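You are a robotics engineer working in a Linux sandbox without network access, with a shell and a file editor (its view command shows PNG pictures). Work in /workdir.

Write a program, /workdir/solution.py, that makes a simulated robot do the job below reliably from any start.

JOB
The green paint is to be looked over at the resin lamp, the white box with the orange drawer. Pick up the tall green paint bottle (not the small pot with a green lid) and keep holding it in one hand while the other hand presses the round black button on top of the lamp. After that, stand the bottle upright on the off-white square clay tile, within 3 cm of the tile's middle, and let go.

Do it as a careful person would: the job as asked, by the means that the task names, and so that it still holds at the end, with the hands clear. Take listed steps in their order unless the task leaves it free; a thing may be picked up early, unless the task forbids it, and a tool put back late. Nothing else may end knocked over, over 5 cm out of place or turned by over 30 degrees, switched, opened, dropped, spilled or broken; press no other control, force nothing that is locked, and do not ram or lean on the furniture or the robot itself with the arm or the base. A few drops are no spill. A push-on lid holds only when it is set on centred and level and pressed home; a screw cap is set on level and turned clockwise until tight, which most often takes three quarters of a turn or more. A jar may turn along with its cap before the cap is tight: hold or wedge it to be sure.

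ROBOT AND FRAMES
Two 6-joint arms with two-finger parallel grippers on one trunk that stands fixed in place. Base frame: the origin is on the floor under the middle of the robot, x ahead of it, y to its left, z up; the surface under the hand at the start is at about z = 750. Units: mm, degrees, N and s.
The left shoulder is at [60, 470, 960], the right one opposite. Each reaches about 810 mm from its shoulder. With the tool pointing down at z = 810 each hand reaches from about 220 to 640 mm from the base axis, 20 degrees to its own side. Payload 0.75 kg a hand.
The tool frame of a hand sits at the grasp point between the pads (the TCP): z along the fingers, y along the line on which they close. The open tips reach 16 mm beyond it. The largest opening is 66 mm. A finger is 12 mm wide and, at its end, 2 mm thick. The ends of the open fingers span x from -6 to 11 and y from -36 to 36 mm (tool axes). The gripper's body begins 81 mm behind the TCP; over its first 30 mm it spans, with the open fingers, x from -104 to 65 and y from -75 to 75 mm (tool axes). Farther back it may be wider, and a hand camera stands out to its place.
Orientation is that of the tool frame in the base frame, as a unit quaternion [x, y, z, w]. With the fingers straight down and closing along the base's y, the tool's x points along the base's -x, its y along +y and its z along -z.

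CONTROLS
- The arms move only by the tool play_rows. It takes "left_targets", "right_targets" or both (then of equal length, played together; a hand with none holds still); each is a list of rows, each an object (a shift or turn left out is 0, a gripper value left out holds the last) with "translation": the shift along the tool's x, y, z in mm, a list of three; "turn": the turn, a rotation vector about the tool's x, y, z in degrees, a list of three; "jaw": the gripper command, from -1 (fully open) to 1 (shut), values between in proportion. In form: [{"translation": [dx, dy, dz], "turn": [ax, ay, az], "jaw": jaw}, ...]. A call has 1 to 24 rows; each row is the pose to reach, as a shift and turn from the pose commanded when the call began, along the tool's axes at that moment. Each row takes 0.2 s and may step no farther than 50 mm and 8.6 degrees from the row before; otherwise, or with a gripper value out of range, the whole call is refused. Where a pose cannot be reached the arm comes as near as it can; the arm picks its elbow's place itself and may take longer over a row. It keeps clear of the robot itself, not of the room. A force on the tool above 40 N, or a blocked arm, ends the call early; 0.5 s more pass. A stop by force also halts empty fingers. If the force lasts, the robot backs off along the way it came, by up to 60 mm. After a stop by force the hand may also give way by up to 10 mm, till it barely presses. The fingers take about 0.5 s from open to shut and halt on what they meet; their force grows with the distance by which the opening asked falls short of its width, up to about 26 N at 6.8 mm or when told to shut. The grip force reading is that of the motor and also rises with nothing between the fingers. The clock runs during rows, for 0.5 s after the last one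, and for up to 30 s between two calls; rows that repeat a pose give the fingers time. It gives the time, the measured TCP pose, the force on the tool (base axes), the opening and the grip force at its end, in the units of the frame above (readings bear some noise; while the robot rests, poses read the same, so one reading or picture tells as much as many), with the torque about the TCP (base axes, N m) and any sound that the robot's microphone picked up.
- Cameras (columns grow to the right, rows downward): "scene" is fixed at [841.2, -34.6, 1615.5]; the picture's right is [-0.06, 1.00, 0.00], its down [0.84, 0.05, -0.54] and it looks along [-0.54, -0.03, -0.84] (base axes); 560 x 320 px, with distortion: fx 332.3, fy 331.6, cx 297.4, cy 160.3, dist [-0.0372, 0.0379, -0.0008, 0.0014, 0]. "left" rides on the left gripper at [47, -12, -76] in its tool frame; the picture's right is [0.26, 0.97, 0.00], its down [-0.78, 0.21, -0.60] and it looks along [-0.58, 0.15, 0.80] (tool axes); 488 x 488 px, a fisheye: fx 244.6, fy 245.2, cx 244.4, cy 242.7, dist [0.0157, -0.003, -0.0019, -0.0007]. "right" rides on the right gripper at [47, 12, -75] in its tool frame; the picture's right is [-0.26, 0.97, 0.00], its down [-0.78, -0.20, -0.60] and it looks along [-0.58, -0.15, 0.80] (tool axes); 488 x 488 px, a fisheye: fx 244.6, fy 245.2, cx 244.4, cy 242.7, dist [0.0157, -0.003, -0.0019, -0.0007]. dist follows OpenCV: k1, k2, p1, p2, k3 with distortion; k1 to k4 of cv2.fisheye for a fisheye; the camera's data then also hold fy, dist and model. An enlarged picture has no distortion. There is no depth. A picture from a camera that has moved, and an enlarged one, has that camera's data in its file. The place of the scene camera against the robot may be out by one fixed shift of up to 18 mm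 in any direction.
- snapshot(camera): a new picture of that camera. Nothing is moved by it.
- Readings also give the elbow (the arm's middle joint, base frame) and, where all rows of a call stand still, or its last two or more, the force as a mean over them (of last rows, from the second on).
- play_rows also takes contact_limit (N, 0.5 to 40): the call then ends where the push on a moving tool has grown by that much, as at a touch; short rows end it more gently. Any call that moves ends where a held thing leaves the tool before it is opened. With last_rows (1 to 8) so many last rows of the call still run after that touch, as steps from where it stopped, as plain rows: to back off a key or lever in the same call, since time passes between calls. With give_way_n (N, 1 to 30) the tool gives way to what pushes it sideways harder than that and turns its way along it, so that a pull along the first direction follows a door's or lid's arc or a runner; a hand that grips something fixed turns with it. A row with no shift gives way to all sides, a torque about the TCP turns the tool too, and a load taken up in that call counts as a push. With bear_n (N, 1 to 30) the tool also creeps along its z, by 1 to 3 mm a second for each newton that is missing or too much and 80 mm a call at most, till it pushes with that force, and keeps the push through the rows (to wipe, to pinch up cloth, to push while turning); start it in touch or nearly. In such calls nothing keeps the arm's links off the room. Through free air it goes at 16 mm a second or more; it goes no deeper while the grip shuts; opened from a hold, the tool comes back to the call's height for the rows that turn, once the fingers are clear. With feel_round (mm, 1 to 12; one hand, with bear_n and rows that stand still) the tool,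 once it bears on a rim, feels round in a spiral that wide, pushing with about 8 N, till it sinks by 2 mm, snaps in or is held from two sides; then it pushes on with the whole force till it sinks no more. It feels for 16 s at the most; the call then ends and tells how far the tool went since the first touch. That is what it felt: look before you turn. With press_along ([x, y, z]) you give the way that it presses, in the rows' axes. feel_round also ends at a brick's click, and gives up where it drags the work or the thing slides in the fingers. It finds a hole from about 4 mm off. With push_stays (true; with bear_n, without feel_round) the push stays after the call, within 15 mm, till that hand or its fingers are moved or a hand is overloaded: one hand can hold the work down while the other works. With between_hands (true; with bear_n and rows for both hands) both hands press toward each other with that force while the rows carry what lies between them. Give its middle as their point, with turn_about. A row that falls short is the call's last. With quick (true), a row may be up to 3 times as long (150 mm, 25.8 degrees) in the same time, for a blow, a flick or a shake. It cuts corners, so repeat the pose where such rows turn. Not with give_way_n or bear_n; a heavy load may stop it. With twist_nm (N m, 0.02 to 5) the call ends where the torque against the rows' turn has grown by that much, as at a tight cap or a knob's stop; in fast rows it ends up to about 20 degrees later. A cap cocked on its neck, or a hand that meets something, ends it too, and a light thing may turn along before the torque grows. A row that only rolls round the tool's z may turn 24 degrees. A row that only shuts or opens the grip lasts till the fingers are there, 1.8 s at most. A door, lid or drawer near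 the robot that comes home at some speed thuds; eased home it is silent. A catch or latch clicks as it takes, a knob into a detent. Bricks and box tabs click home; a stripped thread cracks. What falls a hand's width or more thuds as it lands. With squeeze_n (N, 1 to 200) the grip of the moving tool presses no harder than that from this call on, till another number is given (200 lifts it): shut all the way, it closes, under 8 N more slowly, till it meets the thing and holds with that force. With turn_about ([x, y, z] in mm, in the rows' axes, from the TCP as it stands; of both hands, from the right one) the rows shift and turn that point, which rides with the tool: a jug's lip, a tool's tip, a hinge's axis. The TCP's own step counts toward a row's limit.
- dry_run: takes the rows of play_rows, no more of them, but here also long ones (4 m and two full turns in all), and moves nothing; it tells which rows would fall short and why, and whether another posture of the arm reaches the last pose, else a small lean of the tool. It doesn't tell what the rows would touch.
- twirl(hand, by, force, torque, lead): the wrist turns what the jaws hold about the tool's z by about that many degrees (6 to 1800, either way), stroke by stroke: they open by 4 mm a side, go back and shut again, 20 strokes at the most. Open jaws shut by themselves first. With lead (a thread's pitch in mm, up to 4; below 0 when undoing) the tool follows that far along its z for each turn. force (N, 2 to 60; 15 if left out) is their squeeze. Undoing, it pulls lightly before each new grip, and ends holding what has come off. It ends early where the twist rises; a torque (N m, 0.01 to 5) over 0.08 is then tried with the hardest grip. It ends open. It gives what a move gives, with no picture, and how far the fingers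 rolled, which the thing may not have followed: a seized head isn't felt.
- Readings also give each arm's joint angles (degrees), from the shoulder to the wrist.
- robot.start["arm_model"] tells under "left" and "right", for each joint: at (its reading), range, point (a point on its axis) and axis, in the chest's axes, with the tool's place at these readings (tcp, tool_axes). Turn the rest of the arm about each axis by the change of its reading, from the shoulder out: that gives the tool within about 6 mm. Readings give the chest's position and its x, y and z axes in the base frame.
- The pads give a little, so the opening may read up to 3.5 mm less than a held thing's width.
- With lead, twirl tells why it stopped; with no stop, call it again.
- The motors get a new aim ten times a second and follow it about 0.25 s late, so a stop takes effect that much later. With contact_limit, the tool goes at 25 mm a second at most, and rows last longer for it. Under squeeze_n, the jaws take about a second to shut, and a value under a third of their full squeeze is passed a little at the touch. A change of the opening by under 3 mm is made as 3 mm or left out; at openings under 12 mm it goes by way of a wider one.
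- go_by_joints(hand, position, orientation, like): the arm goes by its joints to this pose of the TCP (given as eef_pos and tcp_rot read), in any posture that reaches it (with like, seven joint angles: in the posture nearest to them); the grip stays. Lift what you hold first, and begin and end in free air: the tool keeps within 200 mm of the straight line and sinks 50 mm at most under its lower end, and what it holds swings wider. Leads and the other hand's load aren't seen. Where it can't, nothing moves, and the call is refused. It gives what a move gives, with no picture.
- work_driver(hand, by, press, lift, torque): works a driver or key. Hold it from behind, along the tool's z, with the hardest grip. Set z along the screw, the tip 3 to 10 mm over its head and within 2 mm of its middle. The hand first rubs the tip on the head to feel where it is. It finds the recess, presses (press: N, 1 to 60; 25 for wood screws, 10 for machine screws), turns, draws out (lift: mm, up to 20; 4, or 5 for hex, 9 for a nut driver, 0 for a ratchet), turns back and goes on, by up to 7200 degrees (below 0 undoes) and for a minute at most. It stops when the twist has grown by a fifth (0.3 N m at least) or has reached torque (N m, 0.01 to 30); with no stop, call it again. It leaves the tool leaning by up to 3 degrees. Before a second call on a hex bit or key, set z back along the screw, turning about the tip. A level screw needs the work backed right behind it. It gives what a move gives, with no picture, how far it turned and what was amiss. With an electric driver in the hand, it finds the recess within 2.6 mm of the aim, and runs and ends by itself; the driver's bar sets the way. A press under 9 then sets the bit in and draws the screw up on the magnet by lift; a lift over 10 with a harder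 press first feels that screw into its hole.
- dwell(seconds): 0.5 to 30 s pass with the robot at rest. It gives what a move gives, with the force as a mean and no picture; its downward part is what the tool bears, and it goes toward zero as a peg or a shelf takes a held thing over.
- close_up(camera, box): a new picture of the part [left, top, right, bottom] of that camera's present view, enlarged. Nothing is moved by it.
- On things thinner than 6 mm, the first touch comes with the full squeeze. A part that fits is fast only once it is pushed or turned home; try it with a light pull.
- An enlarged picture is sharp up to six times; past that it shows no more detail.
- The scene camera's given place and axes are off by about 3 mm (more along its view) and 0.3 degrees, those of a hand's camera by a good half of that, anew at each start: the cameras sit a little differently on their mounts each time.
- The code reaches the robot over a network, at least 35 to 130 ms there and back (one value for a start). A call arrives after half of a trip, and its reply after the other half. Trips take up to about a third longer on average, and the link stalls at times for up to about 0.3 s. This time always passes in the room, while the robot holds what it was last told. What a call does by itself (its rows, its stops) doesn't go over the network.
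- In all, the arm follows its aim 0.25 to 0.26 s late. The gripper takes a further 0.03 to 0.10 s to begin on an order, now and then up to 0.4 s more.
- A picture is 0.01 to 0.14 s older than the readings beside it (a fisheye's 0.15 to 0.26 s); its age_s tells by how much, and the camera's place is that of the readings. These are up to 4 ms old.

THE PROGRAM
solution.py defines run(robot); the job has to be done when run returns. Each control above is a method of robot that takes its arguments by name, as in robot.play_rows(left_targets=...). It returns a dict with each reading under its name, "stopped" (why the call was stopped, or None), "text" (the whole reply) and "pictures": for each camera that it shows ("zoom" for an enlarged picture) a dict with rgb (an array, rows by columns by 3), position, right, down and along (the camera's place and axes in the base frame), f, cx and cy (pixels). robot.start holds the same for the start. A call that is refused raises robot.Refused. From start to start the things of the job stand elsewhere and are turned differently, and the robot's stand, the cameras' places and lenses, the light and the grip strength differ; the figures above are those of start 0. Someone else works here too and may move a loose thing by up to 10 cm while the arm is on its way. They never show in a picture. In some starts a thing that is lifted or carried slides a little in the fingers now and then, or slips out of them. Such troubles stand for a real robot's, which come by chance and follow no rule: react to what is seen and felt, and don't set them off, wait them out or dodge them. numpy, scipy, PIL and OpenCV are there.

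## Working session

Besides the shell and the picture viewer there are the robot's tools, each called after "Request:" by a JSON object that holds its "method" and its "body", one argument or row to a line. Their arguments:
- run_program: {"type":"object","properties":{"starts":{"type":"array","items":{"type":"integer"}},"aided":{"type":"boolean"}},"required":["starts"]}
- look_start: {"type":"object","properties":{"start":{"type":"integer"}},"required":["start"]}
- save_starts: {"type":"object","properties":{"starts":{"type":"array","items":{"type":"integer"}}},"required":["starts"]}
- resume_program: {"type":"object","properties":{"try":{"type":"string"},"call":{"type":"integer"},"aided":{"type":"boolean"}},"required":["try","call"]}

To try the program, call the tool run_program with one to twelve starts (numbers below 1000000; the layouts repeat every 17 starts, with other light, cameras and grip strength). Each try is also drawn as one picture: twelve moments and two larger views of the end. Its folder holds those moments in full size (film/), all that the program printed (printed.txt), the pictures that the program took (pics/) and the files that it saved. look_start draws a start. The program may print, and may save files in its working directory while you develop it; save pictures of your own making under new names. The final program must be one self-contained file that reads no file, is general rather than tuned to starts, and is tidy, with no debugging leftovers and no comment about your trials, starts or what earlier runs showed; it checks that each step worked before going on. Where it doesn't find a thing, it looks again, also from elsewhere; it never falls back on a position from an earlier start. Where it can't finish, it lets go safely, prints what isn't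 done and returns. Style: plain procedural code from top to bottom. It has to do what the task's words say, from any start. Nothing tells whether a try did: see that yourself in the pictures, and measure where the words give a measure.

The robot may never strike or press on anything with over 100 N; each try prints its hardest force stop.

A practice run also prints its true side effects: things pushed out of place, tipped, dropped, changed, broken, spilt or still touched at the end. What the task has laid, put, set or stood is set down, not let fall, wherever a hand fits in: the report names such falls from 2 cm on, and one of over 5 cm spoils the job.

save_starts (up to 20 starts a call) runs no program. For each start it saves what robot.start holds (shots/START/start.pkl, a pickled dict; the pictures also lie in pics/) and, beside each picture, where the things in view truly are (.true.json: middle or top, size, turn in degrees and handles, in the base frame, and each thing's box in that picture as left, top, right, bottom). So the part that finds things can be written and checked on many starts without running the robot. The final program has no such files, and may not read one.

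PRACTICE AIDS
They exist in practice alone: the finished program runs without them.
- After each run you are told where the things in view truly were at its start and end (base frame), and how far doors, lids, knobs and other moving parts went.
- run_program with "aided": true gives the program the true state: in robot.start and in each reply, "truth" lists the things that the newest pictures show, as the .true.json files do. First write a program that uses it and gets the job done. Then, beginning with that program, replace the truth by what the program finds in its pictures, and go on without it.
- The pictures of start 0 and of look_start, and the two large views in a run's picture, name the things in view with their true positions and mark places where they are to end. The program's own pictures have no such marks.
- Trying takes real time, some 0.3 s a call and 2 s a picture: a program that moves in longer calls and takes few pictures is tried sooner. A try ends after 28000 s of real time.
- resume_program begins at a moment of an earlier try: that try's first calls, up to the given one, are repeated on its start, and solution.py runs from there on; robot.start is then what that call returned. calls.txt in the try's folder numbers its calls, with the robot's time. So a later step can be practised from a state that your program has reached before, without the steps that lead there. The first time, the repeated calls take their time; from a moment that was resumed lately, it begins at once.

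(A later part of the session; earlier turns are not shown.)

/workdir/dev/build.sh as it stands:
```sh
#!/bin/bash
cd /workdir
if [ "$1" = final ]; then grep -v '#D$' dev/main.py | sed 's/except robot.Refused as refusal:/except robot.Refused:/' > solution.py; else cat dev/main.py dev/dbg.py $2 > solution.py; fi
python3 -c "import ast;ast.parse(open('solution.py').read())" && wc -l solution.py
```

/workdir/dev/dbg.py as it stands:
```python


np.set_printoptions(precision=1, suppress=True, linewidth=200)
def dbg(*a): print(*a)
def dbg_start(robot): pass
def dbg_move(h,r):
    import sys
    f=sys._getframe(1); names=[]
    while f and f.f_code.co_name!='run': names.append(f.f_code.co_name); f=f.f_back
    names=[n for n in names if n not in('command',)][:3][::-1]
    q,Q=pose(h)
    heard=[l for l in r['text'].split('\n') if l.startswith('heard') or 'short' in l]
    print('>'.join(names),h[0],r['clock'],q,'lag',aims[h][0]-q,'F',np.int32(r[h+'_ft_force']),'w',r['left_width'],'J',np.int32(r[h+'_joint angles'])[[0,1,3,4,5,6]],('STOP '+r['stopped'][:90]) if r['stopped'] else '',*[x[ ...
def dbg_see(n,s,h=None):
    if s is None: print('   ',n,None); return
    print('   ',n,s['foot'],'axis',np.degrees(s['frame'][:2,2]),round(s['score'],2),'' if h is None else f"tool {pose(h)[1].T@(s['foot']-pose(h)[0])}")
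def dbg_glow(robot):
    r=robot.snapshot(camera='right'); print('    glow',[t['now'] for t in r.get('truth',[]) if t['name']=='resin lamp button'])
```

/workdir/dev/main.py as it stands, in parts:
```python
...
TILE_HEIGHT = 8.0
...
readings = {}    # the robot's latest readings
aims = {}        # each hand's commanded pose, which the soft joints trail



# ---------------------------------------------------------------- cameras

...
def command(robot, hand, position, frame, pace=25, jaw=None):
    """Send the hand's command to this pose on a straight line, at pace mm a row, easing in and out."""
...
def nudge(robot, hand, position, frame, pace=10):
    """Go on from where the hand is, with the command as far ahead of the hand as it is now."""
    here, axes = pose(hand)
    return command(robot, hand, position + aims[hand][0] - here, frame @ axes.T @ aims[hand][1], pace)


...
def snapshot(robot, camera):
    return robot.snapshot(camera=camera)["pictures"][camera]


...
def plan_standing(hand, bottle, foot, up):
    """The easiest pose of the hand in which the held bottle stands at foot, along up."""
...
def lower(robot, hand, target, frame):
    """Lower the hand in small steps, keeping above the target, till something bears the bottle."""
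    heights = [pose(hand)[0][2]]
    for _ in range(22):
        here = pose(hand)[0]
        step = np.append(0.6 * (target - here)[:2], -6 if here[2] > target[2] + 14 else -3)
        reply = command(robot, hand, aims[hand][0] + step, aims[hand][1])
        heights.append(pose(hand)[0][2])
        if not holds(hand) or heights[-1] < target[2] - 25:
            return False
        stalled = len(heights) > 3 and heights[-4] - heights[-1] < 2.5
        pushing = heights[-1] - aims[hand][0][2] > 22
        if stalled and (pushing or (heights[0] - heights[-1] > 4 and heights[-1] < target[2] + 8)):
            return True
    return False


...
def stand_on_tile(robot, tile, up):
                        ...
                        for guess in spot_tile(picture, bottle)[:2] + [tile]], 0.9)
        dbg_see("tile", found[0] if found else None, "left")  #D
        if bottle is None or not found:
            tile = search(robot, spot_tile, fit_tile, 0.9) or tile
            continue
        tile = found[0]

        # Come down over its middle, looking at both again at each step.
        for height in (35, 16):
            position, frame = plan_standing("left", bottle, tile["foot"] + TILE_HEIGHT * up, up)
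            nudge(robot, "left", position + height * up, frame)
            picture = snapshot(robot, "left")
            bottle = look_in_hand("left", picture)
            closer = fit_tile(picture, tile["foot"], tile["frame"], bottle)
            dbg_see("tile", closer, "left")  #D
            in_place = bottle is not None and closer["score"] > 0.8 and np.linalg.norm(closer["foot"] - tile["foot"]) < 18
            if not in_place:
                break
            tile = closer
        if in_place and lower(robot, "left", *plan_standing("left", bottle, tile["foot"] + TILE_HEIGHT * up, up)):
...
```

```bash
cd /workdir && python3 - <<'E'
s=open('dev/main.py').read()
old='''        for height in (35, 16):
            position, frame = plan_standing("left", bottle, tile["foot"] + TILE_HEIGHT * up, up)
            nudge(robot, "left", position + height * up, frame)
'''
new='''        for height, go in ((50, move), (18, nudge)):
            position, frame = plan_standing("left", bottle, tile["foot"] + TILE_HEIGHT * up, up)
            go(robot, "left", position + height * up, frame, pace=10)
'''
assert old in s
s=s.replace(old,new)
s=s.replace('''        reply = command(robot, hand, aims[hand][0] + step, aims[hand][1])
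        heights.append''','''        command(robot, hand, aims[hand][0] + step, aims[hand][1])
        heights.append''')
s=s.replace("joints trail\n\n\n\n#","joints trail\n\n\n#")
open('dev/main.py','w').write(s)
d=open('dev/dbg.py').read()
d=d.replace("def dbg_start(robot): pass",'''import builtins
_log=[]
def print(*a):
    import io
    b=io.StringIO(); builtins.print(*a,file=b)
    with open('log.txt','a') as f: f.write(b.getvalue())
    t=b.getvalue()
    if t.startswith(('Done','Not done','Gave up')) or 'STOP' in t: builtins.print(t[:60],t[t.find('STOP'):].strip() if 'STOP' in t else '')
def dbg_start(robot): pass''')
d=d.replace('''    r=robot.snapshot(camera='right'); print''','''    return
    r=robot.snapshot(camera='right'); print''')
open('dev/dbg.py','w').write(d)
E
dev/build.sh
```

```text
817 solution.py
```

Request:
{"method": "run_program", "body": {
  "starts": [15,3,27,31,34,36]
}}

```text
start 15: the program ran to its end; ended at 148 s after 126 calls; force stops 0; side effects: none; picture: runs/007_start15/film.png
truly, at the start (base frame, mm): acrylic paint bottle middle [340.0, -193.0, 799.0], turned -14.0 degrees; resin lamp button middle [685.0, -180.0, 843.0], slid to -0.0 (shut 0.0, open 2.0); dry clay tile middle [239.0, -75.0, 754.0], turned 126.0 degrees; lid middle [340.0, -193.0, 846.0], turned -14.0 degrees; clay roller crank middle [616.0, -493.0, 874.0], turned to 0.0 degrees (shut 0.0, open 360.0); back roller middle [644.0, -445.0, 855.0], turned to 0.0 degrees (shut 0.0, open 360.0); pink polymer clay slab middle [510.0, -270.0, 754.0], turned -84.0 degrees; clay disc middle [511.0, 20.0, 754.0], turned -90.0 degrees; clay disc middle [510.0, 90.0, 754.0], turned -90.0 degrees; rinsing cup middle [575.0, -28.0,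 788.0], turned -90.0 degrees; sponge middle [635.0, -265.0, 766.0]; yellow clay ball middle [616.0, 50.0, 763.0]
truly, at the end (base frame, mm): acrylic paint bottle middle [235.0, -105.0, 807.0], turned -54.0 degrees; resin lamp button middle [685.0, -180.0, 843.0], slid to -0.0 (shut 0.0, open 2.0); dry clay tile middle [239.0, -75.0, 754.0], turned 126.0 degrees; lid middle [235.0, -105.0, 854.0], turned -54.0 degrees; clay disc middle [511.0, 20.0, 754.0], turned -90.0 degrees; clay disc middle [510.0, 90.0, 754.0], turned -90.0 degrees; clay roller crank middle [616.0, -493.0, 874.0], turned to 0.0 degrees (shut 0.0, open 360.0); rinsing cup middle [575.0, -28.0, 788.0], turned -90.0 degrees; back roller middle [644.0, -445.0, 855.0], turned to 0.0 degrees (shut 0.0, open 360.0); pink polymer clay slab middle [510.0, -270.0, 754.0], turned -84.0 degrees; yellow clay ball middle [616.0, 50.0, 763.0]; sponge middle [635.0, -265.0, 766.0]
truly, parts that move: resin lamp button slides from 0 (shut) to 2 (open) mm: -0 at the start, -0 to 1.5 on the way, -0 at the end; clay roller crank turns from 0 (shut) to 360 (open) degrees: 0 at the start, 0 to 0 on the way, 0 at the end; back roller turns from 0 (shut) to 360 (open) degrees: 0 at the start, 0 to 0 on the way, 0 at the end; resin lamp drawer slides from 0 (shut) to 100 (open) mm: 0 at the start, 0 to 0 on the way, 0 at the end
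pick_up>move>nudge l 28.4 [ 358.8 -190.   874.5] lag [0. 0.  STOP stopped in row 5 (left hand): the held thing left the tool; the commanded pose is now the
Gave up: the bottle could not be brought onto the tile
 
Not done: standing the bottle on the tile

start 3: the program ran to its end; ended at 96 s after 70 calls; force stops 0; side effects: none; picture: runs/007_start3/film.png
truly, at the start (base frame, mm): acrylic paint bottle middle [376.0, -130.0, 799.0], turned 0.0 degrees; resin lamp button middle [685.0, -130.0, 843.0], slid to -0.0 (shut 0.0, open 2.0); dry clay tile middle [394.0, 61.0, 754.0], turned -36.0 degrees; lid middle [376.0, -130.0, 846.0], turned 0.0 degrees; clay disc middle [511.0, 71.0, 754.0], turned -90.0 degrees; clay disc middle [510.0, 141.0, 754.0], turned -90.0 degrees; rinsing cup middle [575.0, 22.0, 788.0], turned -90.0 degrees; yellow clay ball middle [616.0, 100.0, 763.0]; pink polymer clay slab middle [510.0, -220.0, 754.0], turned -84.0 degrees; green paint pot lid middle [699.0, 119.0, 779.0], turned -90.0 degrees; green paint pot middle [699.0, 119.0, 765.0], turned -90.0 degrees; resin pot lid middle [722.0, 59.0, 779.0], turned -90.0 degrees; red paint pot lid middle [688.0, 242.0, 779.0], turned -90.0 degrees; resin lamp drawer middle [683.0, -80.0, 774.0], slid to 0.0 (shut 0.0, open 100.0); resin pot middle [722.0, 59.0, 765.0], turned -90.0 degrees; red paint pot middle [688.0, 242.0, 765.0], turned -90.0 degrees
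truly, at the end (base frame, mm): acrylic paint bottle middle [398.0, 59.0, 807.0], turned 10.0 degrees; resin lamp button middle [685.0, -130.0, 843.0], slid to -0.0 (shut 0.0, open 2.0); dry clay tile middle [394.0, 61.0, 754.0], turned -36.0 degrees; lid middle [397.0, 59.0, 854.0], turned 10.0 degrees; clay disc middle [510.0, 141.0, 754.0], turned -90.0 degrees; clay disc middle [511.0, 71.0, 754.0], turned -90.0 degrees; rinsing cup middle [575.0, 22.0, 788.0], turned -90.0 degrees; clay roller crank middle [616.0, -443.0, 874.0], turned to 0.0 degrees (shut 0.0, open 360.0); yellow clay ball middle [616.0, 100.0, 763.0]; back roller middle [644.0, -395.0, 855.0], turned to 0.0 degrees (shut 0.0, open 360.0); green paint pot lid middle [699.0, 119.0, 779.0], turned -90.0 degrees; red paint pot lid middle [688.0, 242.0, 779.0], turned -90.0 degrees; green paint pot middle [699.0, 119.0, 765.0], turned -90.0 degrees; red paint pot middle [688.0, 242.0, 765.0], turned -90.0 degrees; ribbed modelling tool middle [562.0, 424.0, 754.0], turned -160.0 degrees; pink polymer clay slab middle [510.0, -220.0, 754.0], turned -84.0 degrees
truly, parts that move: resin lamp button slides from 0 (shut) to 2 (open) mm: -0 at the start, -0 to 1.5 on the way, -0 at the end; resin lamp drawer slides from 0 (shut) to 100 (open) mm: 0 at the start, 0 to 0 on the way, 0 at the end; clay roller crank turns from 0 (shut) to 360 (open) degrees: 0 at the start, 0 to 0 on the way, 0 at the end; back roller turns from 0 (shut) to 360 (open) degrees: 0 at the start, 0 to 0 on the way, 0 at the end
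Done.

start 27: the program ran to its end; ended at 79 s after 62 calls; force stops 0; side effects: none; picture: runs/007_start27/film.png
truly, at the start (base frame, mm): acrylic paint bottle middle [328.0, -152.0, 799.0], turned 150.0 degrees; resin lamp button middle [685.0, -130.0, 843.0], slid to -0.0 (shut 0.0, open 2.0); dry clay tile middle [350.0, -9.0, 754.0], turned -177.0 degrees; lid middle [328.0, -152.0, 846.0], turned 150.0 degrees; pink polymer clay slab middle [510.0, -220.0, 754.0], turned -84.0 degrees; clay roller crank middle [616.0, -443.0, 874.0], turned to 0.0 degrees (shut 0.0, open 360.0); clay disc middle [511.0, 70.0, 754.0], turned -90.0 degrees; clay disc middle [510.0, 140.0, 754.0], turned -90.0 degrees; back roller middle [644.0, -395.0, 855.0], turned to 0.0 degrees (shut 0.0, open 360.0); rinsing cup middle [575.0, 22.0, 788.0], turned -90.0 degrees; sponge middle [635.0, -215.0, 766.0]
truly, at the end (base frame, mm): acrylic paint bottle middle [353.0, -12.0, 807.0], turned 160.0 degrees; resin lamp button middle [685.0, -130.0, 843.0], slid to -0.0 (shut 0.0, open 2.0); dry clay tile middle [350.0, -9.0, 754.0], turned -177.0 degrees; lid middle [354.0, -12.0, 854.0], turned 160.0 degrees; clay disc middle [511.0, 70.0, 754.0], turned -90.0 degrees; clay disc middle [510.0, 140.0, 754.0], turned -90.0 degrees; rinsing cup middle [575.0, 22.0, 788.0], turned -90.0 degrees; clay roller crank middle [616.0, -443.0, 874.0], turned to 0.0 degrees (shut 0.0, open 360.0); yellow clay ball middle [616.0, 100.0, 763.0]; back roller middle [644.0, -395.0, 855.0], turned to 0.0 degrees (shut 0.0, open 360.0); pink polymer clay slab middle [510.0, -220.0, 754.0], turned -84.0 degrees; green paint pot lid middle [699.0, 119.0, 779.0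], turned -90.0 degrees; green paint pot middle [699.0, 119.0, 765.0], turned -90.0 degrees; resin lamp drawer middle [683.0, -80.0, 774.0], slid to 0.0 (shut 0.0, open 100.0); resin pot lid middle [722.0, 59.0, 779.0], turned -90.0 degrees; red paint pot lid middle [688.0, 242.0, 779.0], turned -90.0 degrees
truly, parts that move: resin lamp button slides from 0 (shut) to 2 (open) mm: -0 at the start, -0 to 1.5 on the way, -0 at the end; clay roller crank turns from 0 (shut) to 360 (open) degrees: 0 at the start, 0 to 0 on the way, 0 at the end; back roller turns from 0 (shut) to 360 (open) degrees: 0 at the start, 0 to 0 on the way, 0 at the end; resin lamp drawer slides from 0 (shut) to 100 (open) mm: 0 at the start, 0 to 0 on the way, 0 at the end
Done.

start 31: the program ran to its end; ended at 92 s after 69 calls; force stops 0; side effects: none; picture: runs/007_start31/film.png
truly, at the start (base frame, mm): acrylic paint bottle middle [354.0, -176.0, 799.0], turned -165.0 degrees; resin lamp button middle [685.0, -130.0, 843.0], slid to -0.0 (shut 0.0, open 2.0); dry clay tile middle [344.0, 32.0, 754.0], turned 144.0 degrees; lid middle [354.0, -176.0, 846.0], turned -165.0 degrees; pink polymer clay slab middle [510.0, -220.0, 754.0], turned -84.0 degrees; clay roller crank middle [616.0, -443.0, 874.0], turned to 0.0 degrees (shut 0.0, open 360.0); back roller middle [644.0, -395.0, 855.0], turned to 0.0 degrees (shut 0.0, open 360.0); clay disc middle [511.0, 71.0, 754.0], turned -90.0 degrees; sponge middle [635.0, -215.0, 766.0]; clay disc middle [510.0, 141.0, 754.0], turned -90.0 degrees; rinsing cup middle [575.0, 22.0, 788.0], turned -90.0 degrees
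truly, at the end (base frame, mm): acrylic paint bottle middle [347.0, 26.0, 807.0], turned -160.0 degrees; resin lamp button middle [685.0, -130.0, 843.0], slid to -0.0 (shut 0.0, open 2.0); dry clay tile middle [343.0, 32.0, 754.0], turned 144.0 degrees; lid middle [348.0, 26.0, 854.0], turned -160.0 degrees; clay disc middle [510.0, 141.0, 754.0], turned -90.0 degrees; clay disc middle [511.0, 71.0, 754.0], turned -90.0 degrees; rinsing cup middle [575.0, 22.0, 788.0], turned -90.0 degrees; clay roller crank middle [616.0, -443.0, 874.0], turned to 0.0 degrees (shut 0.0, open 360.0); yellow clay ball middle [616.0, 100.0, 763.0]; back roller middle [644.0, -395.0, 855.0], turned to 0.0 degrees (shut 0.0, open 360.0); pink polymer clay slab middle [510.0, -220.0, 754.0], turned -84.0 degrees; green paint pot lid middle [699.0, 119.0, 779.0], turned -90.0 degrees; red paint pot lid middle [688.0, 242.0, 779.0], turned -90.0 degrees; green paint pot middle [699.0, 119.0, 765.0], turned -90.0 degrees; red paint pot middle [688.0, 242.0, 765.0], turned -90.0 degrees; ribbed modelling tool middle [562.0, 424.0, 754.0], turned -160.0 degrees
truly, parts that move: resin lamp button slides from 0 (shut) to 2 (open) mm: -0 at the start, -0 to 1.5 on the way, -0 at the end; clay roller crank turns from 0 (shut) to 360 (open) degrees: 0 at the start, 0 to 0 on the way, 0 at the end; back roller turns from 0 (shut) to 360 (open) degrees: 0 at the start, 0 to 0 on the way, 0 at the end; resin lamp drawer slides from 0 (shut) to 100 (open) mm: 0 at the start, 0 to 0 on the way, 0 at the end
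Done.

start 34: the program ran to its end; ended at 171 s after 150 calls; force stops 0; side effects: none; picture: runs/007_start34/film.png
truly, at the start (base frame, mm): acrylic paint bottle middle [287.0, -163.0, 799.0], turned -135.0 degrees; resin lamp button middle [685.0, -130.0, 843.0], slid to -0.0 (shut 0.0, open 2.0); dry clay tile middle [395.0, 61.0, 754.0], turned -158.0 degrees; lid middle [287.0, -163.0, 846.0], turned -135.0 degrees; clay roller crank middle [616.0, -443.0, 874.0], turned to 0.0 degrees (shut 0.0, open 360.0); clay disc middle [511.0, 70.0, 754.0], turned -90.0 degrees; back roller middle [644.0, -395.0, 855.0], turned to 0.0 degrees (shut 0.0, open 360.0); clay disc middle [510.0, 140.0, 754.0], turned -90.0 degrees; pink polymer clay slab middle [510.0, -220.0, 754.0], turned -84.0 degrees; rinsing cup middle [575.0, 22.0, 788.0], turned -90.0 degrees
truly, at the end (base frame, mm): acrylic paint bottle middle [401.0, 56.0, 807.0], turned -87.0 degrees; resin lamp button middle [685.0, -130.0, 843.0], slid to -0.0 (shut 0.0, open 2.0); dry clay tile middle [395.0, 61.0, 754.0], turned -158.0 degrees; lid middle [401.0, 56.0, 854.0], turned -87.0 degrees; clay disc middle [510.0, 140.0, 754.0], turned -90.0 degrees; clay disc middle [511.0, 70.0, 754.0], turned -90.0 degrees; rinsing cup middle [575.0, 22.0, 788.0], turned -90.0 degrees; yellow clay ball middle [616.0, 100.0, 763.0]; clay roller crank middle [616.0, -443.0, 874.0], turned to 0.0 degrees (shut 0.0, open 360.0); back roller middle [644.0, -395.0, 855.0], turned to 0.0 degrees (shut 0.0, open 360.0); green paint pot lid middle [699.0, 119.0, 779.0], turned -90.0 degrees; red paint pot lid middle [688.0, 242.0, 779.0], turned -90.0 degrees; green paint pot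 middle [699.0, 119.0, 765.0], turned -90.0 degrees; red paint pot middle [688.0, 242.0, 765.0], turned -90.0 degrees; ribbed modelling tool middle [562.0, 423.0, 754.0], turned -160.0 degrees; pink polymer clay slab middle [510.0, -220.0, 754.0], turned -84.0 degrees
truly, parts that move: resin lamp button slides from 0 (shut) to 2 (open) mm: -0 at the start, -0 to 1.5 on the way, -0 at the end; clay roller crank turns from 0 (shut) to 360 (open) degrees: 0 at the start, 0 to 0 on the way, 0 at the end; back roller turns from 0 (shut) to 360 (open) degrees: 0 at the start, 0 to 0 on the way, 0 at the end; resin lamp drawer slides from 0 (shut) to 100 (open) mm: 0 at the start, 0 to 0 on the way, 0 at the end
pick_up>move>nudge l 27.2 [ 282.7 -171.9  873.5] lag [0. 0.  STOP stopped in row 4 (left hand): the held thing left the tool; the commanded pose is now the
Done.

start 36: the program ran to its end; ended at 90 s after 83 calls; force stops 0; side effects: none; picture: runs/007_start36/film.png
truly, at the start (base frame, mm): acrylic paint bottle middle [267.0, -155.0, 799.0], turned -82.0 degrees; resin lamp button middle [685.0, -180.0, 843.0], slid to -0.0 (shut 0.0, open 2.0); dry clay tile middle [236.0, -72.0, 754.0], turned 167.0 degrees; lid middle [267.0, -155.0, 846.0], turned -82.0 degrees; pink polymer clay slab middle [510.0, -270.0, 754.0], turned -84.0 degrees; clay roller crank middle [616.0, -493.0, 874.0], turned to 0.0 degrees (shut 0.0, open 360.0); back roller middle [644.0, -445.0, 855.0], turned to 0.0 degrees (shut 0.0, open 360.0); clay disc middle [511.0, 21.0, 754.0], turned -90.0 degrees; clay disc middle [510.0, 91.0, 754.0], turned -90.0 degrees; rinsing cup middle [575.0, -28.0, 788.0], turned -90.0 degrees; sponge middle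 [635.0, -265.0, 766.0]; yellow clay ball middle [616.0, 50.0, 763.0]
truly, at the end (base frame, mm): acrylic paint bottle middle [237.0, -77.0, 807.0], turned -110.0 degrees; resin lamp button middle [685.0, -180.0, 843.0], slid to -0.0 (shut 0.0, open 2.0); dry clay tile middle [236.0, -72.0, 754.0], turned 167.0 degrees; lid middle [238.0, -77.0, 854.0], turned -110.0 degrees; clay disc middle [511.0, 21.0, 754.0], turned -90.0 degrees; clay disc middle [510.0, 91.0, 754.0], turned -90.0 degrees; clay roller crank middle [616.0, -493.0, 874.0], turned to 0.0 degrees (shut 0.0, open 360.0); rinsing cup middle [575.0, -28.0, 788.0], turned -90.0 degrees; back roller middle [644.0, -445.0, 855.0], turned to 0.0 degrees (shut 0.0, open 360.0); pink polymer clay slab middle [510.0, -270.0, 754.0], turned -84.0 degrees; yellow clay ball middle [616.0, 50.0, 763.0]; sponge middle [635.0, -265.0, 766.0]
truly, parts that move: resin lamp button slides from 0 (shut) to 2 (open) mm: -0 at the start, -0 to 1.5 on the way, -0 at the end; clay roller crank turns from 0 (shut) to 360 (open) degrees: 0 at the start, 0 to 0 on the way, 0 at the end; back roller turns from 0 (shut) to 360 (open) degrees: 0 at the start, 0 to 0 on the way, 0 at the end; pink booklet cover turns from 0 (shut) to 178 (open) degrees: -0 at the start, -0 to -0 on the way, -0 at the end; resin lamp drawer slides from 0 (shut) to 100 (open) mm: 0 at the start, 0 to 0 on the way, 0 at the end
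Done.
```

```bash
cd /workdir && ls runs/007_start15; cut -c1-175 runs/007_start15/log.txt
```

```text
calls.txt
film
film.png
log.txt
pics
printed.txt
solution.py
park>travel>move r 1.4 [ 352.3 -418.8 1077. ] lag [-2.3 -1.2  3. ] F [13  4  7] w 66.1 J [  9 -17 105   0  82   0] 
    guess spot_button [ 678.4 -187.8  840. ] axis [-0.4 -0. ] 0.95 
      close-up [ 678.5 -187.5  840. ] axis [-0.2  0.1] 0.96 
    guess spot_tile [216.9 -78.9 750. ] axis [-0.5  2.4] 0.96 
      close-up [218.2 -78.7 750. ] axis [-0.6  2.9] 0.96 
    guess spot_bottle [ 321.8 -200.6  750. ] axis [-1.  -0.7] 0.86 
      close-up [ 323.4 -200.7  750. ] axis [-1.5 -0.6] 0.89 
take left {'left': np.float64(15.28497850633606), 'right': np.float64(1.0)}
take_bottle>pick_up>set_jaw l 5.3 [ 289.4   21.5 1067.1] lag [-0.1  0.3  0.5] F [ 4 -8  4] w 66.1 J [ 62  35  35   0 109  62] 
pick_up>travel>move l 8.9 [294.3 -56.  928.4] lag [  2.7 -20.9 -54.2] F [ 2 -1  4] w 66.1 J [ 65  22 101  22   5 -14]  left hand out of reach, approached as far as the arm can
pick_up>travel>move l 10.7 [ 309.7  -48.  1005.9] lag [-15.4  -8.  -35.9] F [-1  5 -6] w 66.1 J [65 21 78 -6 44 29] 
travel>move>nudge l 12.5 [288.7 -56.5 970.5] lag [ -9.8  -7.5 -36.4] F [  7 -16  -1] w 66.1 J [66 17 98  6 12  3] 
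take_bottle>pick_up>travel l 15.3 [296.5 -77.1 966.4] lag [0.5 0.2 3.6] F [ 0 -2  4] w 66.1 J [  61   22  100  110   16 -119] 
pick_up>travel>move l 16.9 [296.7 -75.7 869. ] lag [ 0.3 -1.2  5.2] F [0 0 4] w 66.1 J [  61   33  103  140   25 -151] 
    guess spot_bottle [ 357.9 -181.9  755.9] axis [ 1.7 -1.7] 0.91 
pick_up>close_in>nudge l 19.4 [ 343.3 -115.   837.9] lag [ 3.2 -3.1  9.9] F [-7 11  6] w 66.1 J [  58   45   86  129   24 -140] 
    bottle [ 356.6 -183.7  756. ] axis [ 1.8 -3. ] 0.93 tool [44.1  1.  98.2]
pick_up>close_in>nudge l 21.4 [ 354.6 -153.8  825.8] lag [ 0.7 -4.7  9.8] F [-6 15  6] w 66.1 J [  59   53   73  121   19 -129] 
    bottle [ 355.1 -184.3  755.4] axis [ 2.5 -3.6] 0.91 tool [51.  -4.2 57.2]
pick_up>close_in>nudge l 23.2 [ 358.3 -189.8  807.2] lag [ 0.2 -4.5 11.9] F [-6 15 10] w 66.1 J [  61   62   59  110   16 -117] 
    bottle [ 353.6 -183.8  754.4] axis [ 3.7 -3.9] 0.87 tool [50.9 -2.1 15.8]
take_bottle>pick_up>set_jaw l 24.5 [ 357.7 -190.3  807.6] lag [ 0.8 -4.  11.5] F [-2  6  6] w 30.2 J [  61   62   59  109   16 -115] 
take_bottle>pick_up>move l 26.3 [ 353.9 -185.2  835.2] lag [ 3.8 -5.1 42.4] F [  9 -15 -14] w 30.2 J [ 61  57  61  87  15 -93] 
pick_up>move>nudge l 28.4 [ 358.8 -190.   874.5] lag [0. 0. 0.] F [-1  1  0] w 0.0 J [ 61  54  60  83  15 -89] STOP stopped in row 5 (left hand): the held thing left the tool;
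    held [ 350.4 -174.3  816.3] axis [  9.6 -22.9] 0.73 tool [60.  -3.1  9.7]
take_bottle>set_jaw l 29.9 [ 358.8 -190.2  874.9] lag [ 0.   0.2 -0.4] F [-3  3  0] w 66.1 J [ 61  54  60  84  15 -89] 
take_bottle>withdraw>move l 32.3 [ 339.7 -102.4  920. ] lag [ 0.7  0.5 13.1] F [  8 -17  -7] w 66.1 J [  58   33   89  107   18 -114] 
    guess spot_bottle [ 324.  -201.6  750. ] axis [-0.8 -0.4] 0.86 
      close-up [ 325.8 -201.4  750. ] axis [-1.4 -0.6] 0.89 
take left {'left': np.float64(16.928171365526573), 'right': np.float64(1.0)}
take_bottle>pick_up>set_jaw l 34.2 [ 339.6 -102.1  920.2] lag [ 0.8  0.2 12.9] F [  6 -14  -7] w 66.1 J [  58   33   89  107   18 -114] 
pick_up>travel>move l 35.8 [301.1 -77.9 875.4] lag [-1.9  0.3 -1.2] F [ 4 -8  0] w 66.1 J [  61   33  102  141   25 -151] 
    guess spot_bottle [ 360.2 -183.2  756. ] axis [ 1.6 -1.4] 0.91 
pick_up>close_in>nudge l 38.7 [ 344.2 -118.9  849.6] lag [ 2.1  1.2 -8.2] F [-8 12  5] w 66.1 J [  58   45   86  128   24 -138] 
    bottle [ 358.9 -185.2  756.2] axis [ 1.3 -1.6] 0.94 tool [ 57.3   3.3 100.2]
pick_up>close_in>nudge l 40.7 [ 356.6 -155.2  827.8] lag [ -0.6   0.7 -10. ] F [-6 16  7] w 66.1 J [  60   53   73  121   19 -130] 
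    bottle [ 357.2 -185.7  755. ] axis [ 2.3 -2.9] 0.91 tool [53.4 -5.  57.9]
pick_up>close_in>nudge l 42.4 [ 360.8 -190.   808.7] lag [-1.6  0.5 -9.7] F [-6 16  9] w 66.1 J [  61   62   58  105   16 -112] 
    bottle [ 355.6 -184.4  754.3] axis [ 3.9 -4.5] 0.87 tool [52.1 -2.3 17.3]
take_bottle>pick_up>set_jaw l 43.8 [ 361.2 -191.4  808.9] lag [-2.   1.9 -9.9] F [-5 11  8] w 30.2 J [  61   62   58  106   16 -112] 
take_bottle>pick_up>move l 46.0 [ 359.9 -189.8  855.2] lag [ 1.3 -1.6 23.7] F [  7 -12 -12] w 30.2 J [ 61  56  59  84  15 -89] 
pick_up>move>nudge l 47.2 [ 361.2 -191.8  880.3] lag [ 1.3 -1.2 22.3] F [  6 -11 -11] w 30.2 J [ 61  54  59  83  15 -89] 
    held [ 359.4 -185.4  825.9] axis [ 4.6 -3.5] 0.85 tool [52.1  0.9 16.9]
press_button>move r 52.3 [ 645.9 -206.3  952.1] lag [1.3 4.5 8.6] F [-20  -9  -1] w 30.2 J [24 34 70  0 32  0] 
    guess spot_button [ 694.  -176.1  830.9] axis [0.7 0.3] 0.91 
press_button>nudge r 55.6 [ 689.7 -178.1  895.4] lag [-0.5  3.7  8.1] F [-9 -5  3] w 30.2 J [24 48 56  0 31  0] 
    button [ 684.3 -178.4  841.5] axis [1.  0.7] 0.96 tool [41.4  1.9 35. ]
press_button>nudge r 57.2 [ 678.3 -181.9  866.2] lag [-0.6  4.4 25.3] F [21  8 -1] w 30.2 J [25 48 61 -1 27  1] 
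    button [ 684.3 -178.4  841.5] axis [1.  0.7] 0.0 tool [11.8  0.8 22.8]
press_button>push_down r 58.3 [ 677.6 -181.   864.9] lag [ 0.1  4.  22.6] F [18  8 -1] w 30.2 J [25 48 61 -1 26  1] 
press_button>push_down r 59.3 [ 678.3 -180.5  865.5] lag [-0.2  3.3 18. ] F [17  6  0] w 30.2 J [25 48 61 -1 26  1] 
press_button>push_down r 60.3 [ 678.7 -180.3  865.5] lag [-0.6  2.7 14. ] F [12  5  2] w 30.2 J [25 48 62 -1 25  1] 
press_button>push_down r 61.3 [ 678.2 -180.6  863.3] lag [-0.5  2.3 12.2] F [5 3 2] w 30.2 J [25 48 62 -1 25  1] 
press_button>push_down r 62.3 [ 678.3 -179.9  863.4] lag [-0.5  1.2  8.1] F [-10  -4   0] w 30.2 J [25 48 62 -1 25  1] 
press_button>push_down r 63.3 [ 678.3 -179.9  863.3] lag [-0.6  0.3  4.2] F [-2  0  4] w 30.2 J [25 48 62  0 24  1] 
press_button>push_down r 64.3 [ 679.  -179.9  862.4] lag [-1.4 -0.6  1.1] F [5 4 5] w 30.2 J [25 48 62  0 24  1] 
press_button>push_down r 65.2 [ 678.9 -180.   861.2] lag [-1.8 -1.4 -1.7] F [4 4 6] w 30.2 J [25 48 63  0 23  0]  heard: click
press_button>push_down r 66.2 [ 679.6 -179.8  860.4] lag [-3.  -2.4 -4.9] F [6 5 9] w 30.2 J [25 48 63  0 22  0] 
press_button r 67.6 [ 676.8 -182.6  900. ] lag [ 2.8  2.8 40.4] F [-3 -1 -8] w 30.2 J [25 46 56  0 36  1] 
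park>move r 68.8 [ 675.5 -183.6  933.6] lag [ 1.3  1.  36.4] F [-6 -3 -9] w 30.2 J [25 46 48  0 47  1] 
park>move>nudge r 70.2 [ 680.4 -181.   971.1] lag [-2.3 -0.6 35.3] F [33 15  3] w 30.2 J [25 45 45  0 48  1] 
park>travel>move r 74.4 [ 353.4 -418.7 1074. ] lag [-3.4 -1.3  6. ] F [9 2 2] w 30.2 J [  9 -17 106   0  82   0] 
    guess spot_tile [216.9 -78.7 750. ] axis [-0.3  2.6] 0.96 
      close-up [218.  -78.4 750. ] axis [-0.6  3.3] 0.96 
    held [ 360.8 -186.1  834.6] axis [ 4.4 -2.8] 0.86 tool [52.   1.2 16.9]
stand_on_tile>move l 79.0 [291.3 -81.4 870.3] lag [ 1.2  1.5 -6. ] F [-15  14   3] w 29.9 J [  49   54   64   74   72 -112] 
    held [295.1 -74.8 815.8] axis [ 1.9 -3.4] 0.94 tool [53.6  1.3 12.7]
    tile [246.  -81.8 757.9] axis [ 2.5 -2.2] 0.95 tool [ 95.7 -29.1  68.5]
stand_on_tile>move l 81.6 [249.7 -93.8 856.4] lag [-0.2 -1.9 13.4] F [ 10 -14 -10] w 29.9 J [  56   44   87   92   51 -119] 
stand_on_tile>move>nudge l 82.8 [249.3 -95.8 869.4] lag [-0.  -1.8 13.9] F [ 10 -14 -10] w 29.9 J [  56   42   88   93   50 -120] 
    held [250.5 -84.8 815.5] axis [ 3.8 -6.4] 0.93 tool [53.9  1.2 10.8]
    tile [250.7 -79.4 754.2] axis [ 2.5 -1.9] 0.0 tool [112.5   4.2  29.4]
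stand_on_tile>move l 84.8 [247.7 -94.1 904. ] lag [ 1.6 -1.7 15.4] F [ 5 -7 -8] w 29.9 J [  56   38   88   88   50 -113] 
stand_on_tile>move>nudge l 86.0 [248.3 -94.8 916.9] lag [ 2.6 -2.7 17.9] F [ 0  0 -8] w 29.9 J [  56   36   87   87   50 -111] 
    guess spot_tile [217.  -78.9 750. ] axis [-0.5  2.4] 0.96 
      close-up [218.2 -78.6 750. ] axis [-0.6  3.2] 0.96 
    held [248.8 -83.3 863.7] axis [ 4.6 -6.8] 0.93 tool [53.4  1.1 10.5]
stand_on_tile>move l 89.6 [288.9 -84.3 870. ] lag [ 2.   1.  -7.4] F [-14  14   4] w 29.9 J [  49   55   64   77   73 -112] 
    held [291.2 -77.7 815.6] axis [ 3.3 -3.4] 0.93 tool [53.7  1.1 11.3]
    tile [245.9 -82.8 757.1] axis [ 2.9 -1.9] 0.94 tool [100.4 -26.8  61.7]
stand_on_tile>move l 92.2 [249.7 -94.8 855.1] lag [-0.2 -1.8 13.8] F [ 10 -14 -11] w 29.9 J [  56   44   87   94   52 -121] 
stand_on_tile>move>nudge l 93.4 [248.8 -96.8 869.3] lag [ 0.5 -1.6 13.3] F [ 11 -14 -10] w 29.6 J [  56   43   88   95   51 -122] 
    held [249.4 -87.4 815. ] axis [ 4.4 -4.9] 0.92 tool [54.   1.1 11. ]
    tile [251.2 -79.5 754.1] axis [ 2.9 -1.7] 0.0 tool [113.7   4.2  25.3]
stand_on_tile>move l 95.4 [247.1 -95.4 903.6] lag [ 1.7 -1.4 15.7] F [ 4 -6 -9] w 29.6 J [  56   38   88   90   51 -115] 
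stand_on_tile>move>nudge l 96.6 [248.  -96.2 917.9] lag [ 2.5 -2.  17.1] F [ 0  0 -8] w 29.6 J [  56   37   87   89   51 -113] 
    guess spot_tile [216.9 -78.9 750. ] axis [-0.4  2.5] 0.96 
      close-up [218.3 -78.7 750. ] axis [-0.6  3. ] 0.96 
    held [248.6 -86.4 864.5] axis [ 4.6 -5.7] 0.94 tool [53.2  1.6 10.7]
stand_on_tile>move l 100.3 [290.  -84.  869.1] lag [ 1.1  1.4 -6.7] F [-15  15   4] w 29.6 J [  49   55   64   77   73 -112] 
    held [292.3 -77.4 814.3] axis [ 3.5 -3.3] 0.92 tool [54.1  1.2 11.2]
    tile [246.8 -82.1 757.4] axis [ 2.7 -1.9] 0.94 tool [ 99.6 -27.3  60.7]
stand_on_tile>move l 103.0 [250.6 -95.1 855.6] lag [-0.3 -0.9 14. ] F [ 11 -14 -11] w 29.6 J [  56   45   87   94   52 -121] 
stand_on_tile>move>nudge l 104.2 [250.2 -95.9 869.5] lag [-0.2 -1.1 14. ] F [ 10 -13 -10] w 29.6 J [  56   43   88   95   51 -122] 
    held [250.5 -86.4 815.2] axis [ 4.6 -5.2] 0.93 tool [54.   0.9 10.9]
    tile [250.8 -80.4 753.4] axis [ 2.8 -1.8] 0.0 tool [113.9   3.7  27.5]
stand_on_tile>move l 106.2 [248.3 -94.1 903.8] lag [ 1.9 -1.8 15.7] F [ 3 -5 -9] w 29.6 J [  56   38   88   91   51 -115] 
stand_on_tile>move>nudge l 107.4 [250.1 -95.2 918.7] lag [ 2.  -2.5 16.5] F [ 1 -3 -9] w 29.6 J [  56   37   88   89   51 -113] 
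    guess spot_tile [216.9 -78.9 750. ] axis [-0.5  2.5] 0.96 
      close-up [218.1 -78.6 749.9] axis [-0.6  3. ] 0.96 
    held [250.7 -84.9 865.3] axis [ 4.8 -5.8] 0.93 tool [53.4  1.3 10.3]
stand_on_tile>move l 111.0 [288.3 -84.5 868.6] lag [ 2.2  1.5 -5.7] F [-14  14   4] w 29.9 J [  49   55   64   78   73 -113] 
    held [290.4 -78.1 813.8] axis [ 3.5 -3.1] 0.92 tool [54.   0.9 11.2]
    tile [246.2 -82.7 757. ] axis [ 2.7 -2. ] 0.94 tool [ 99.8 -26.7  59.6]
stand_on_tile>move l 113.8 [249.2 -94.6 855. ] lag [ 0.6 -1.9 14.1] F [ 11 -14 -11] w 29.9 J [  56   44   87   95   52 -122] 
stand_on_tile>move>nudge l 115.0 [250.  -96.6 869.5] lag [ 0.5 -1.9 13.7] F [  8 -10 -10] w 29.9 J [  56   43   87   94   51 -122] 
    held [250.7 -87.3 815. ] axis [ 3.9 -5.1] 0.93 tool [54.1  0.9 11.3]
    tile [250.6 -78.5 754.7] axis [ 2.7 -1.8] 0.0 tool [113.4   1.5  25.4]
stand_on_tile>move l 117.0 [248.5 -95.2 905.1] lag [ 1.5 -1.4 14.4] F [ 6 -9 -9] w 29.9 J [  56   38   87   90   51 -115] 
stand_on_tile>move>nudge l 118.1 [248.5 -95.6 917. ] lag [ 3.  -2.4 16.9] F [ 1 -2 -9] w 29.9 J [  56   37   87   89   51 -113] 
    guess spot_tile [217. -79. 750.] axis [-0.5  2.5] 0.96 
      close-up [218.2 -78.6 750. ] axis [-0.7  3.1] 0.96 
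    held [248.8 -85.9 863.6] axis [ 4.9 -5.8] 0.94 tool [53.1  1.1 10.9]
stand_on_tile>move l 121.8 [289.4 -83.8 869.8] lag [ 1.6  1.2 -6.8] F [-14  15   4] w 29.9 J [  49   55   64   77   73 -113] 
    held [292.1 -78.  815. ] axis [ 3.1 -2.8] 0.93 tool [53.9  1.5 11.4]
    tile [247.6 -81.8 757.5] axis [ 2.8 -1.9] 0.94 tool [100.2 -27.2  59.8]
stand_on_tile>move l 124.5 [251.1 -93.9 856.1] lag [-0.1 -1.5 13.5] F [ 11 -14 -11] w 29.9 J [  56   44   87   94   52 -122] 
stand_on_tile>move>nudge l 125.7 [250.7 -95.9 869.7] lag [ 0.2 -1.1 13.4] F [ 11 -14 -10] w 29.9 J [  56   43   88   95   51 -122] 
    held [250.4 -86.6 815.4] axis [ 4.8 -5.4] 0.92 tool [53.9  0.6 11.4]
    tile [249.6 -84.2 750.6] axis [ 2.8 -1.8] 0.0 tool [115.1   4.   32.7]
stand_on_tile>move l 127.7 [248.  -93.6 903.2] lag [ 2.7 -2.3 16.5] F [  0   0 -10] w 29.9 J [  56   38   88   90   51 -114] 
stand_on_tile>move>nudge l 128.8 [250.3 -96.2 918.5] lag [ 3.1 -2.  17.7] F [ 0  0 -8] w 29.9 J [  56   37   87   90   51 -113] 
Gave up: the bottle could not be brought onto the tile
    held [250.  -86.3 864.4] axis [ 4.7 -6. ] 0.93 tool [53.9  0.6 10.9]
stand_on_table>move l 130.4 [250.6 -96.5 919.1] lag [-0.3  0.3 -0.6] F [-1  0  0] w 29.9 J [  56   37   87   90   51 -114] 
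stand_on_table>travel>move l 131.8 [ 248.8 -102.8  858.8] lag [-2.7  2.4 -9.1] F [0 0 4] w 29.9 J [  56   45   88  103   52 -136] 
stand_on_table>lower l 132.8 [ 247.6 -101.8  854.4] lag [ -3.2   2.9 -10.7] F [ 1 -2  3] w 29.9 J [  57   46   89  104   52 -137] 
stand_on_table>lower l 133.7 [ 246.5 -100.6  848.5] lag [ -3.    2.6 -10.8] F [ 2 -3  3] w 29.9 J [  57   46   89  105   53 -138] 
stand_on_table>lower l 134.7 [ 245.  -100.   840.9] lag [-1.8  2.1 -9.2] F [-1  1  4] w 29.9 J [  57   47   89  105   53 -139] 
stand_on_table>lower l 135.7 [244.1 -98.6 832.1] lag [-0.2  0.5 -6.4] F [-6 10  7] w 29.9 J [  57   48   89  105   53 -140] 
stand_on_table>lower l 136.7 [ 245.  -100.   826.5] lag [ 0.   0.8 -6.8] F [-7 10  6] w 29.9 J [  57   49   88  106   53 -140] 
stand_on_table>lower l 137.7 [ 244.9 -100.4  821. ] lag [ 0.8  1.  -7.3] F [-7 11  8] w 29.9 J [  57   50   88  106   53 -140] 
stand_on_table>lower l 138.7 [ 246.3 -102.6  821.2] lag [  0.1   3.3 -13.5] F [-7 10  9] w 29.9 J [  57   51   87  106   54 -141] 
stand_on_table>lower l 139.7 [ 246.6 -103.4  820.9] lag [ -0.4   5.4 -19.2] F [-8 11 13] w 29.9 J [  57   51   87  107   54 -141] 
stand_on_table>lower l 140.7 [ 246.6 -104.   820.9] lag [ -0.7   7.8 -25.2] F [-6  7 16] w 29.9 J [  57   51   87  108   55 -142] 
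stand_on_table>let_go l 141.7 [ 246.6 -103.9  820.9] lag [ -0.7   7.7 -19.2] F [ 0 -1  7] w 29.9 J [  57   51   87  108   55 -142] 
stand_on_table>let_go>set_jaw l 143.5 [ 246.5 -103.9  821. ] lag [ -0.6   7.7 -19.3] F [-1  1  0] w 65.8 J [  57   51   87  108   55 -142] 
let_go>withdraw>move l 146.1 [286.3   2.7 859.2] lag [1.8 1.6 7.8] F [  9 -10  -9] w 65.8 J [  44   39  104   99   64 -144] 
move l 147.9 [284.2   4.5 970. ] lag [ 2.1 -1.8 10. ] F [ 0  0 -8] w 65.8 J [  44   24  104   92   63 -126] 
Not done: standing the bottle on the tile
```

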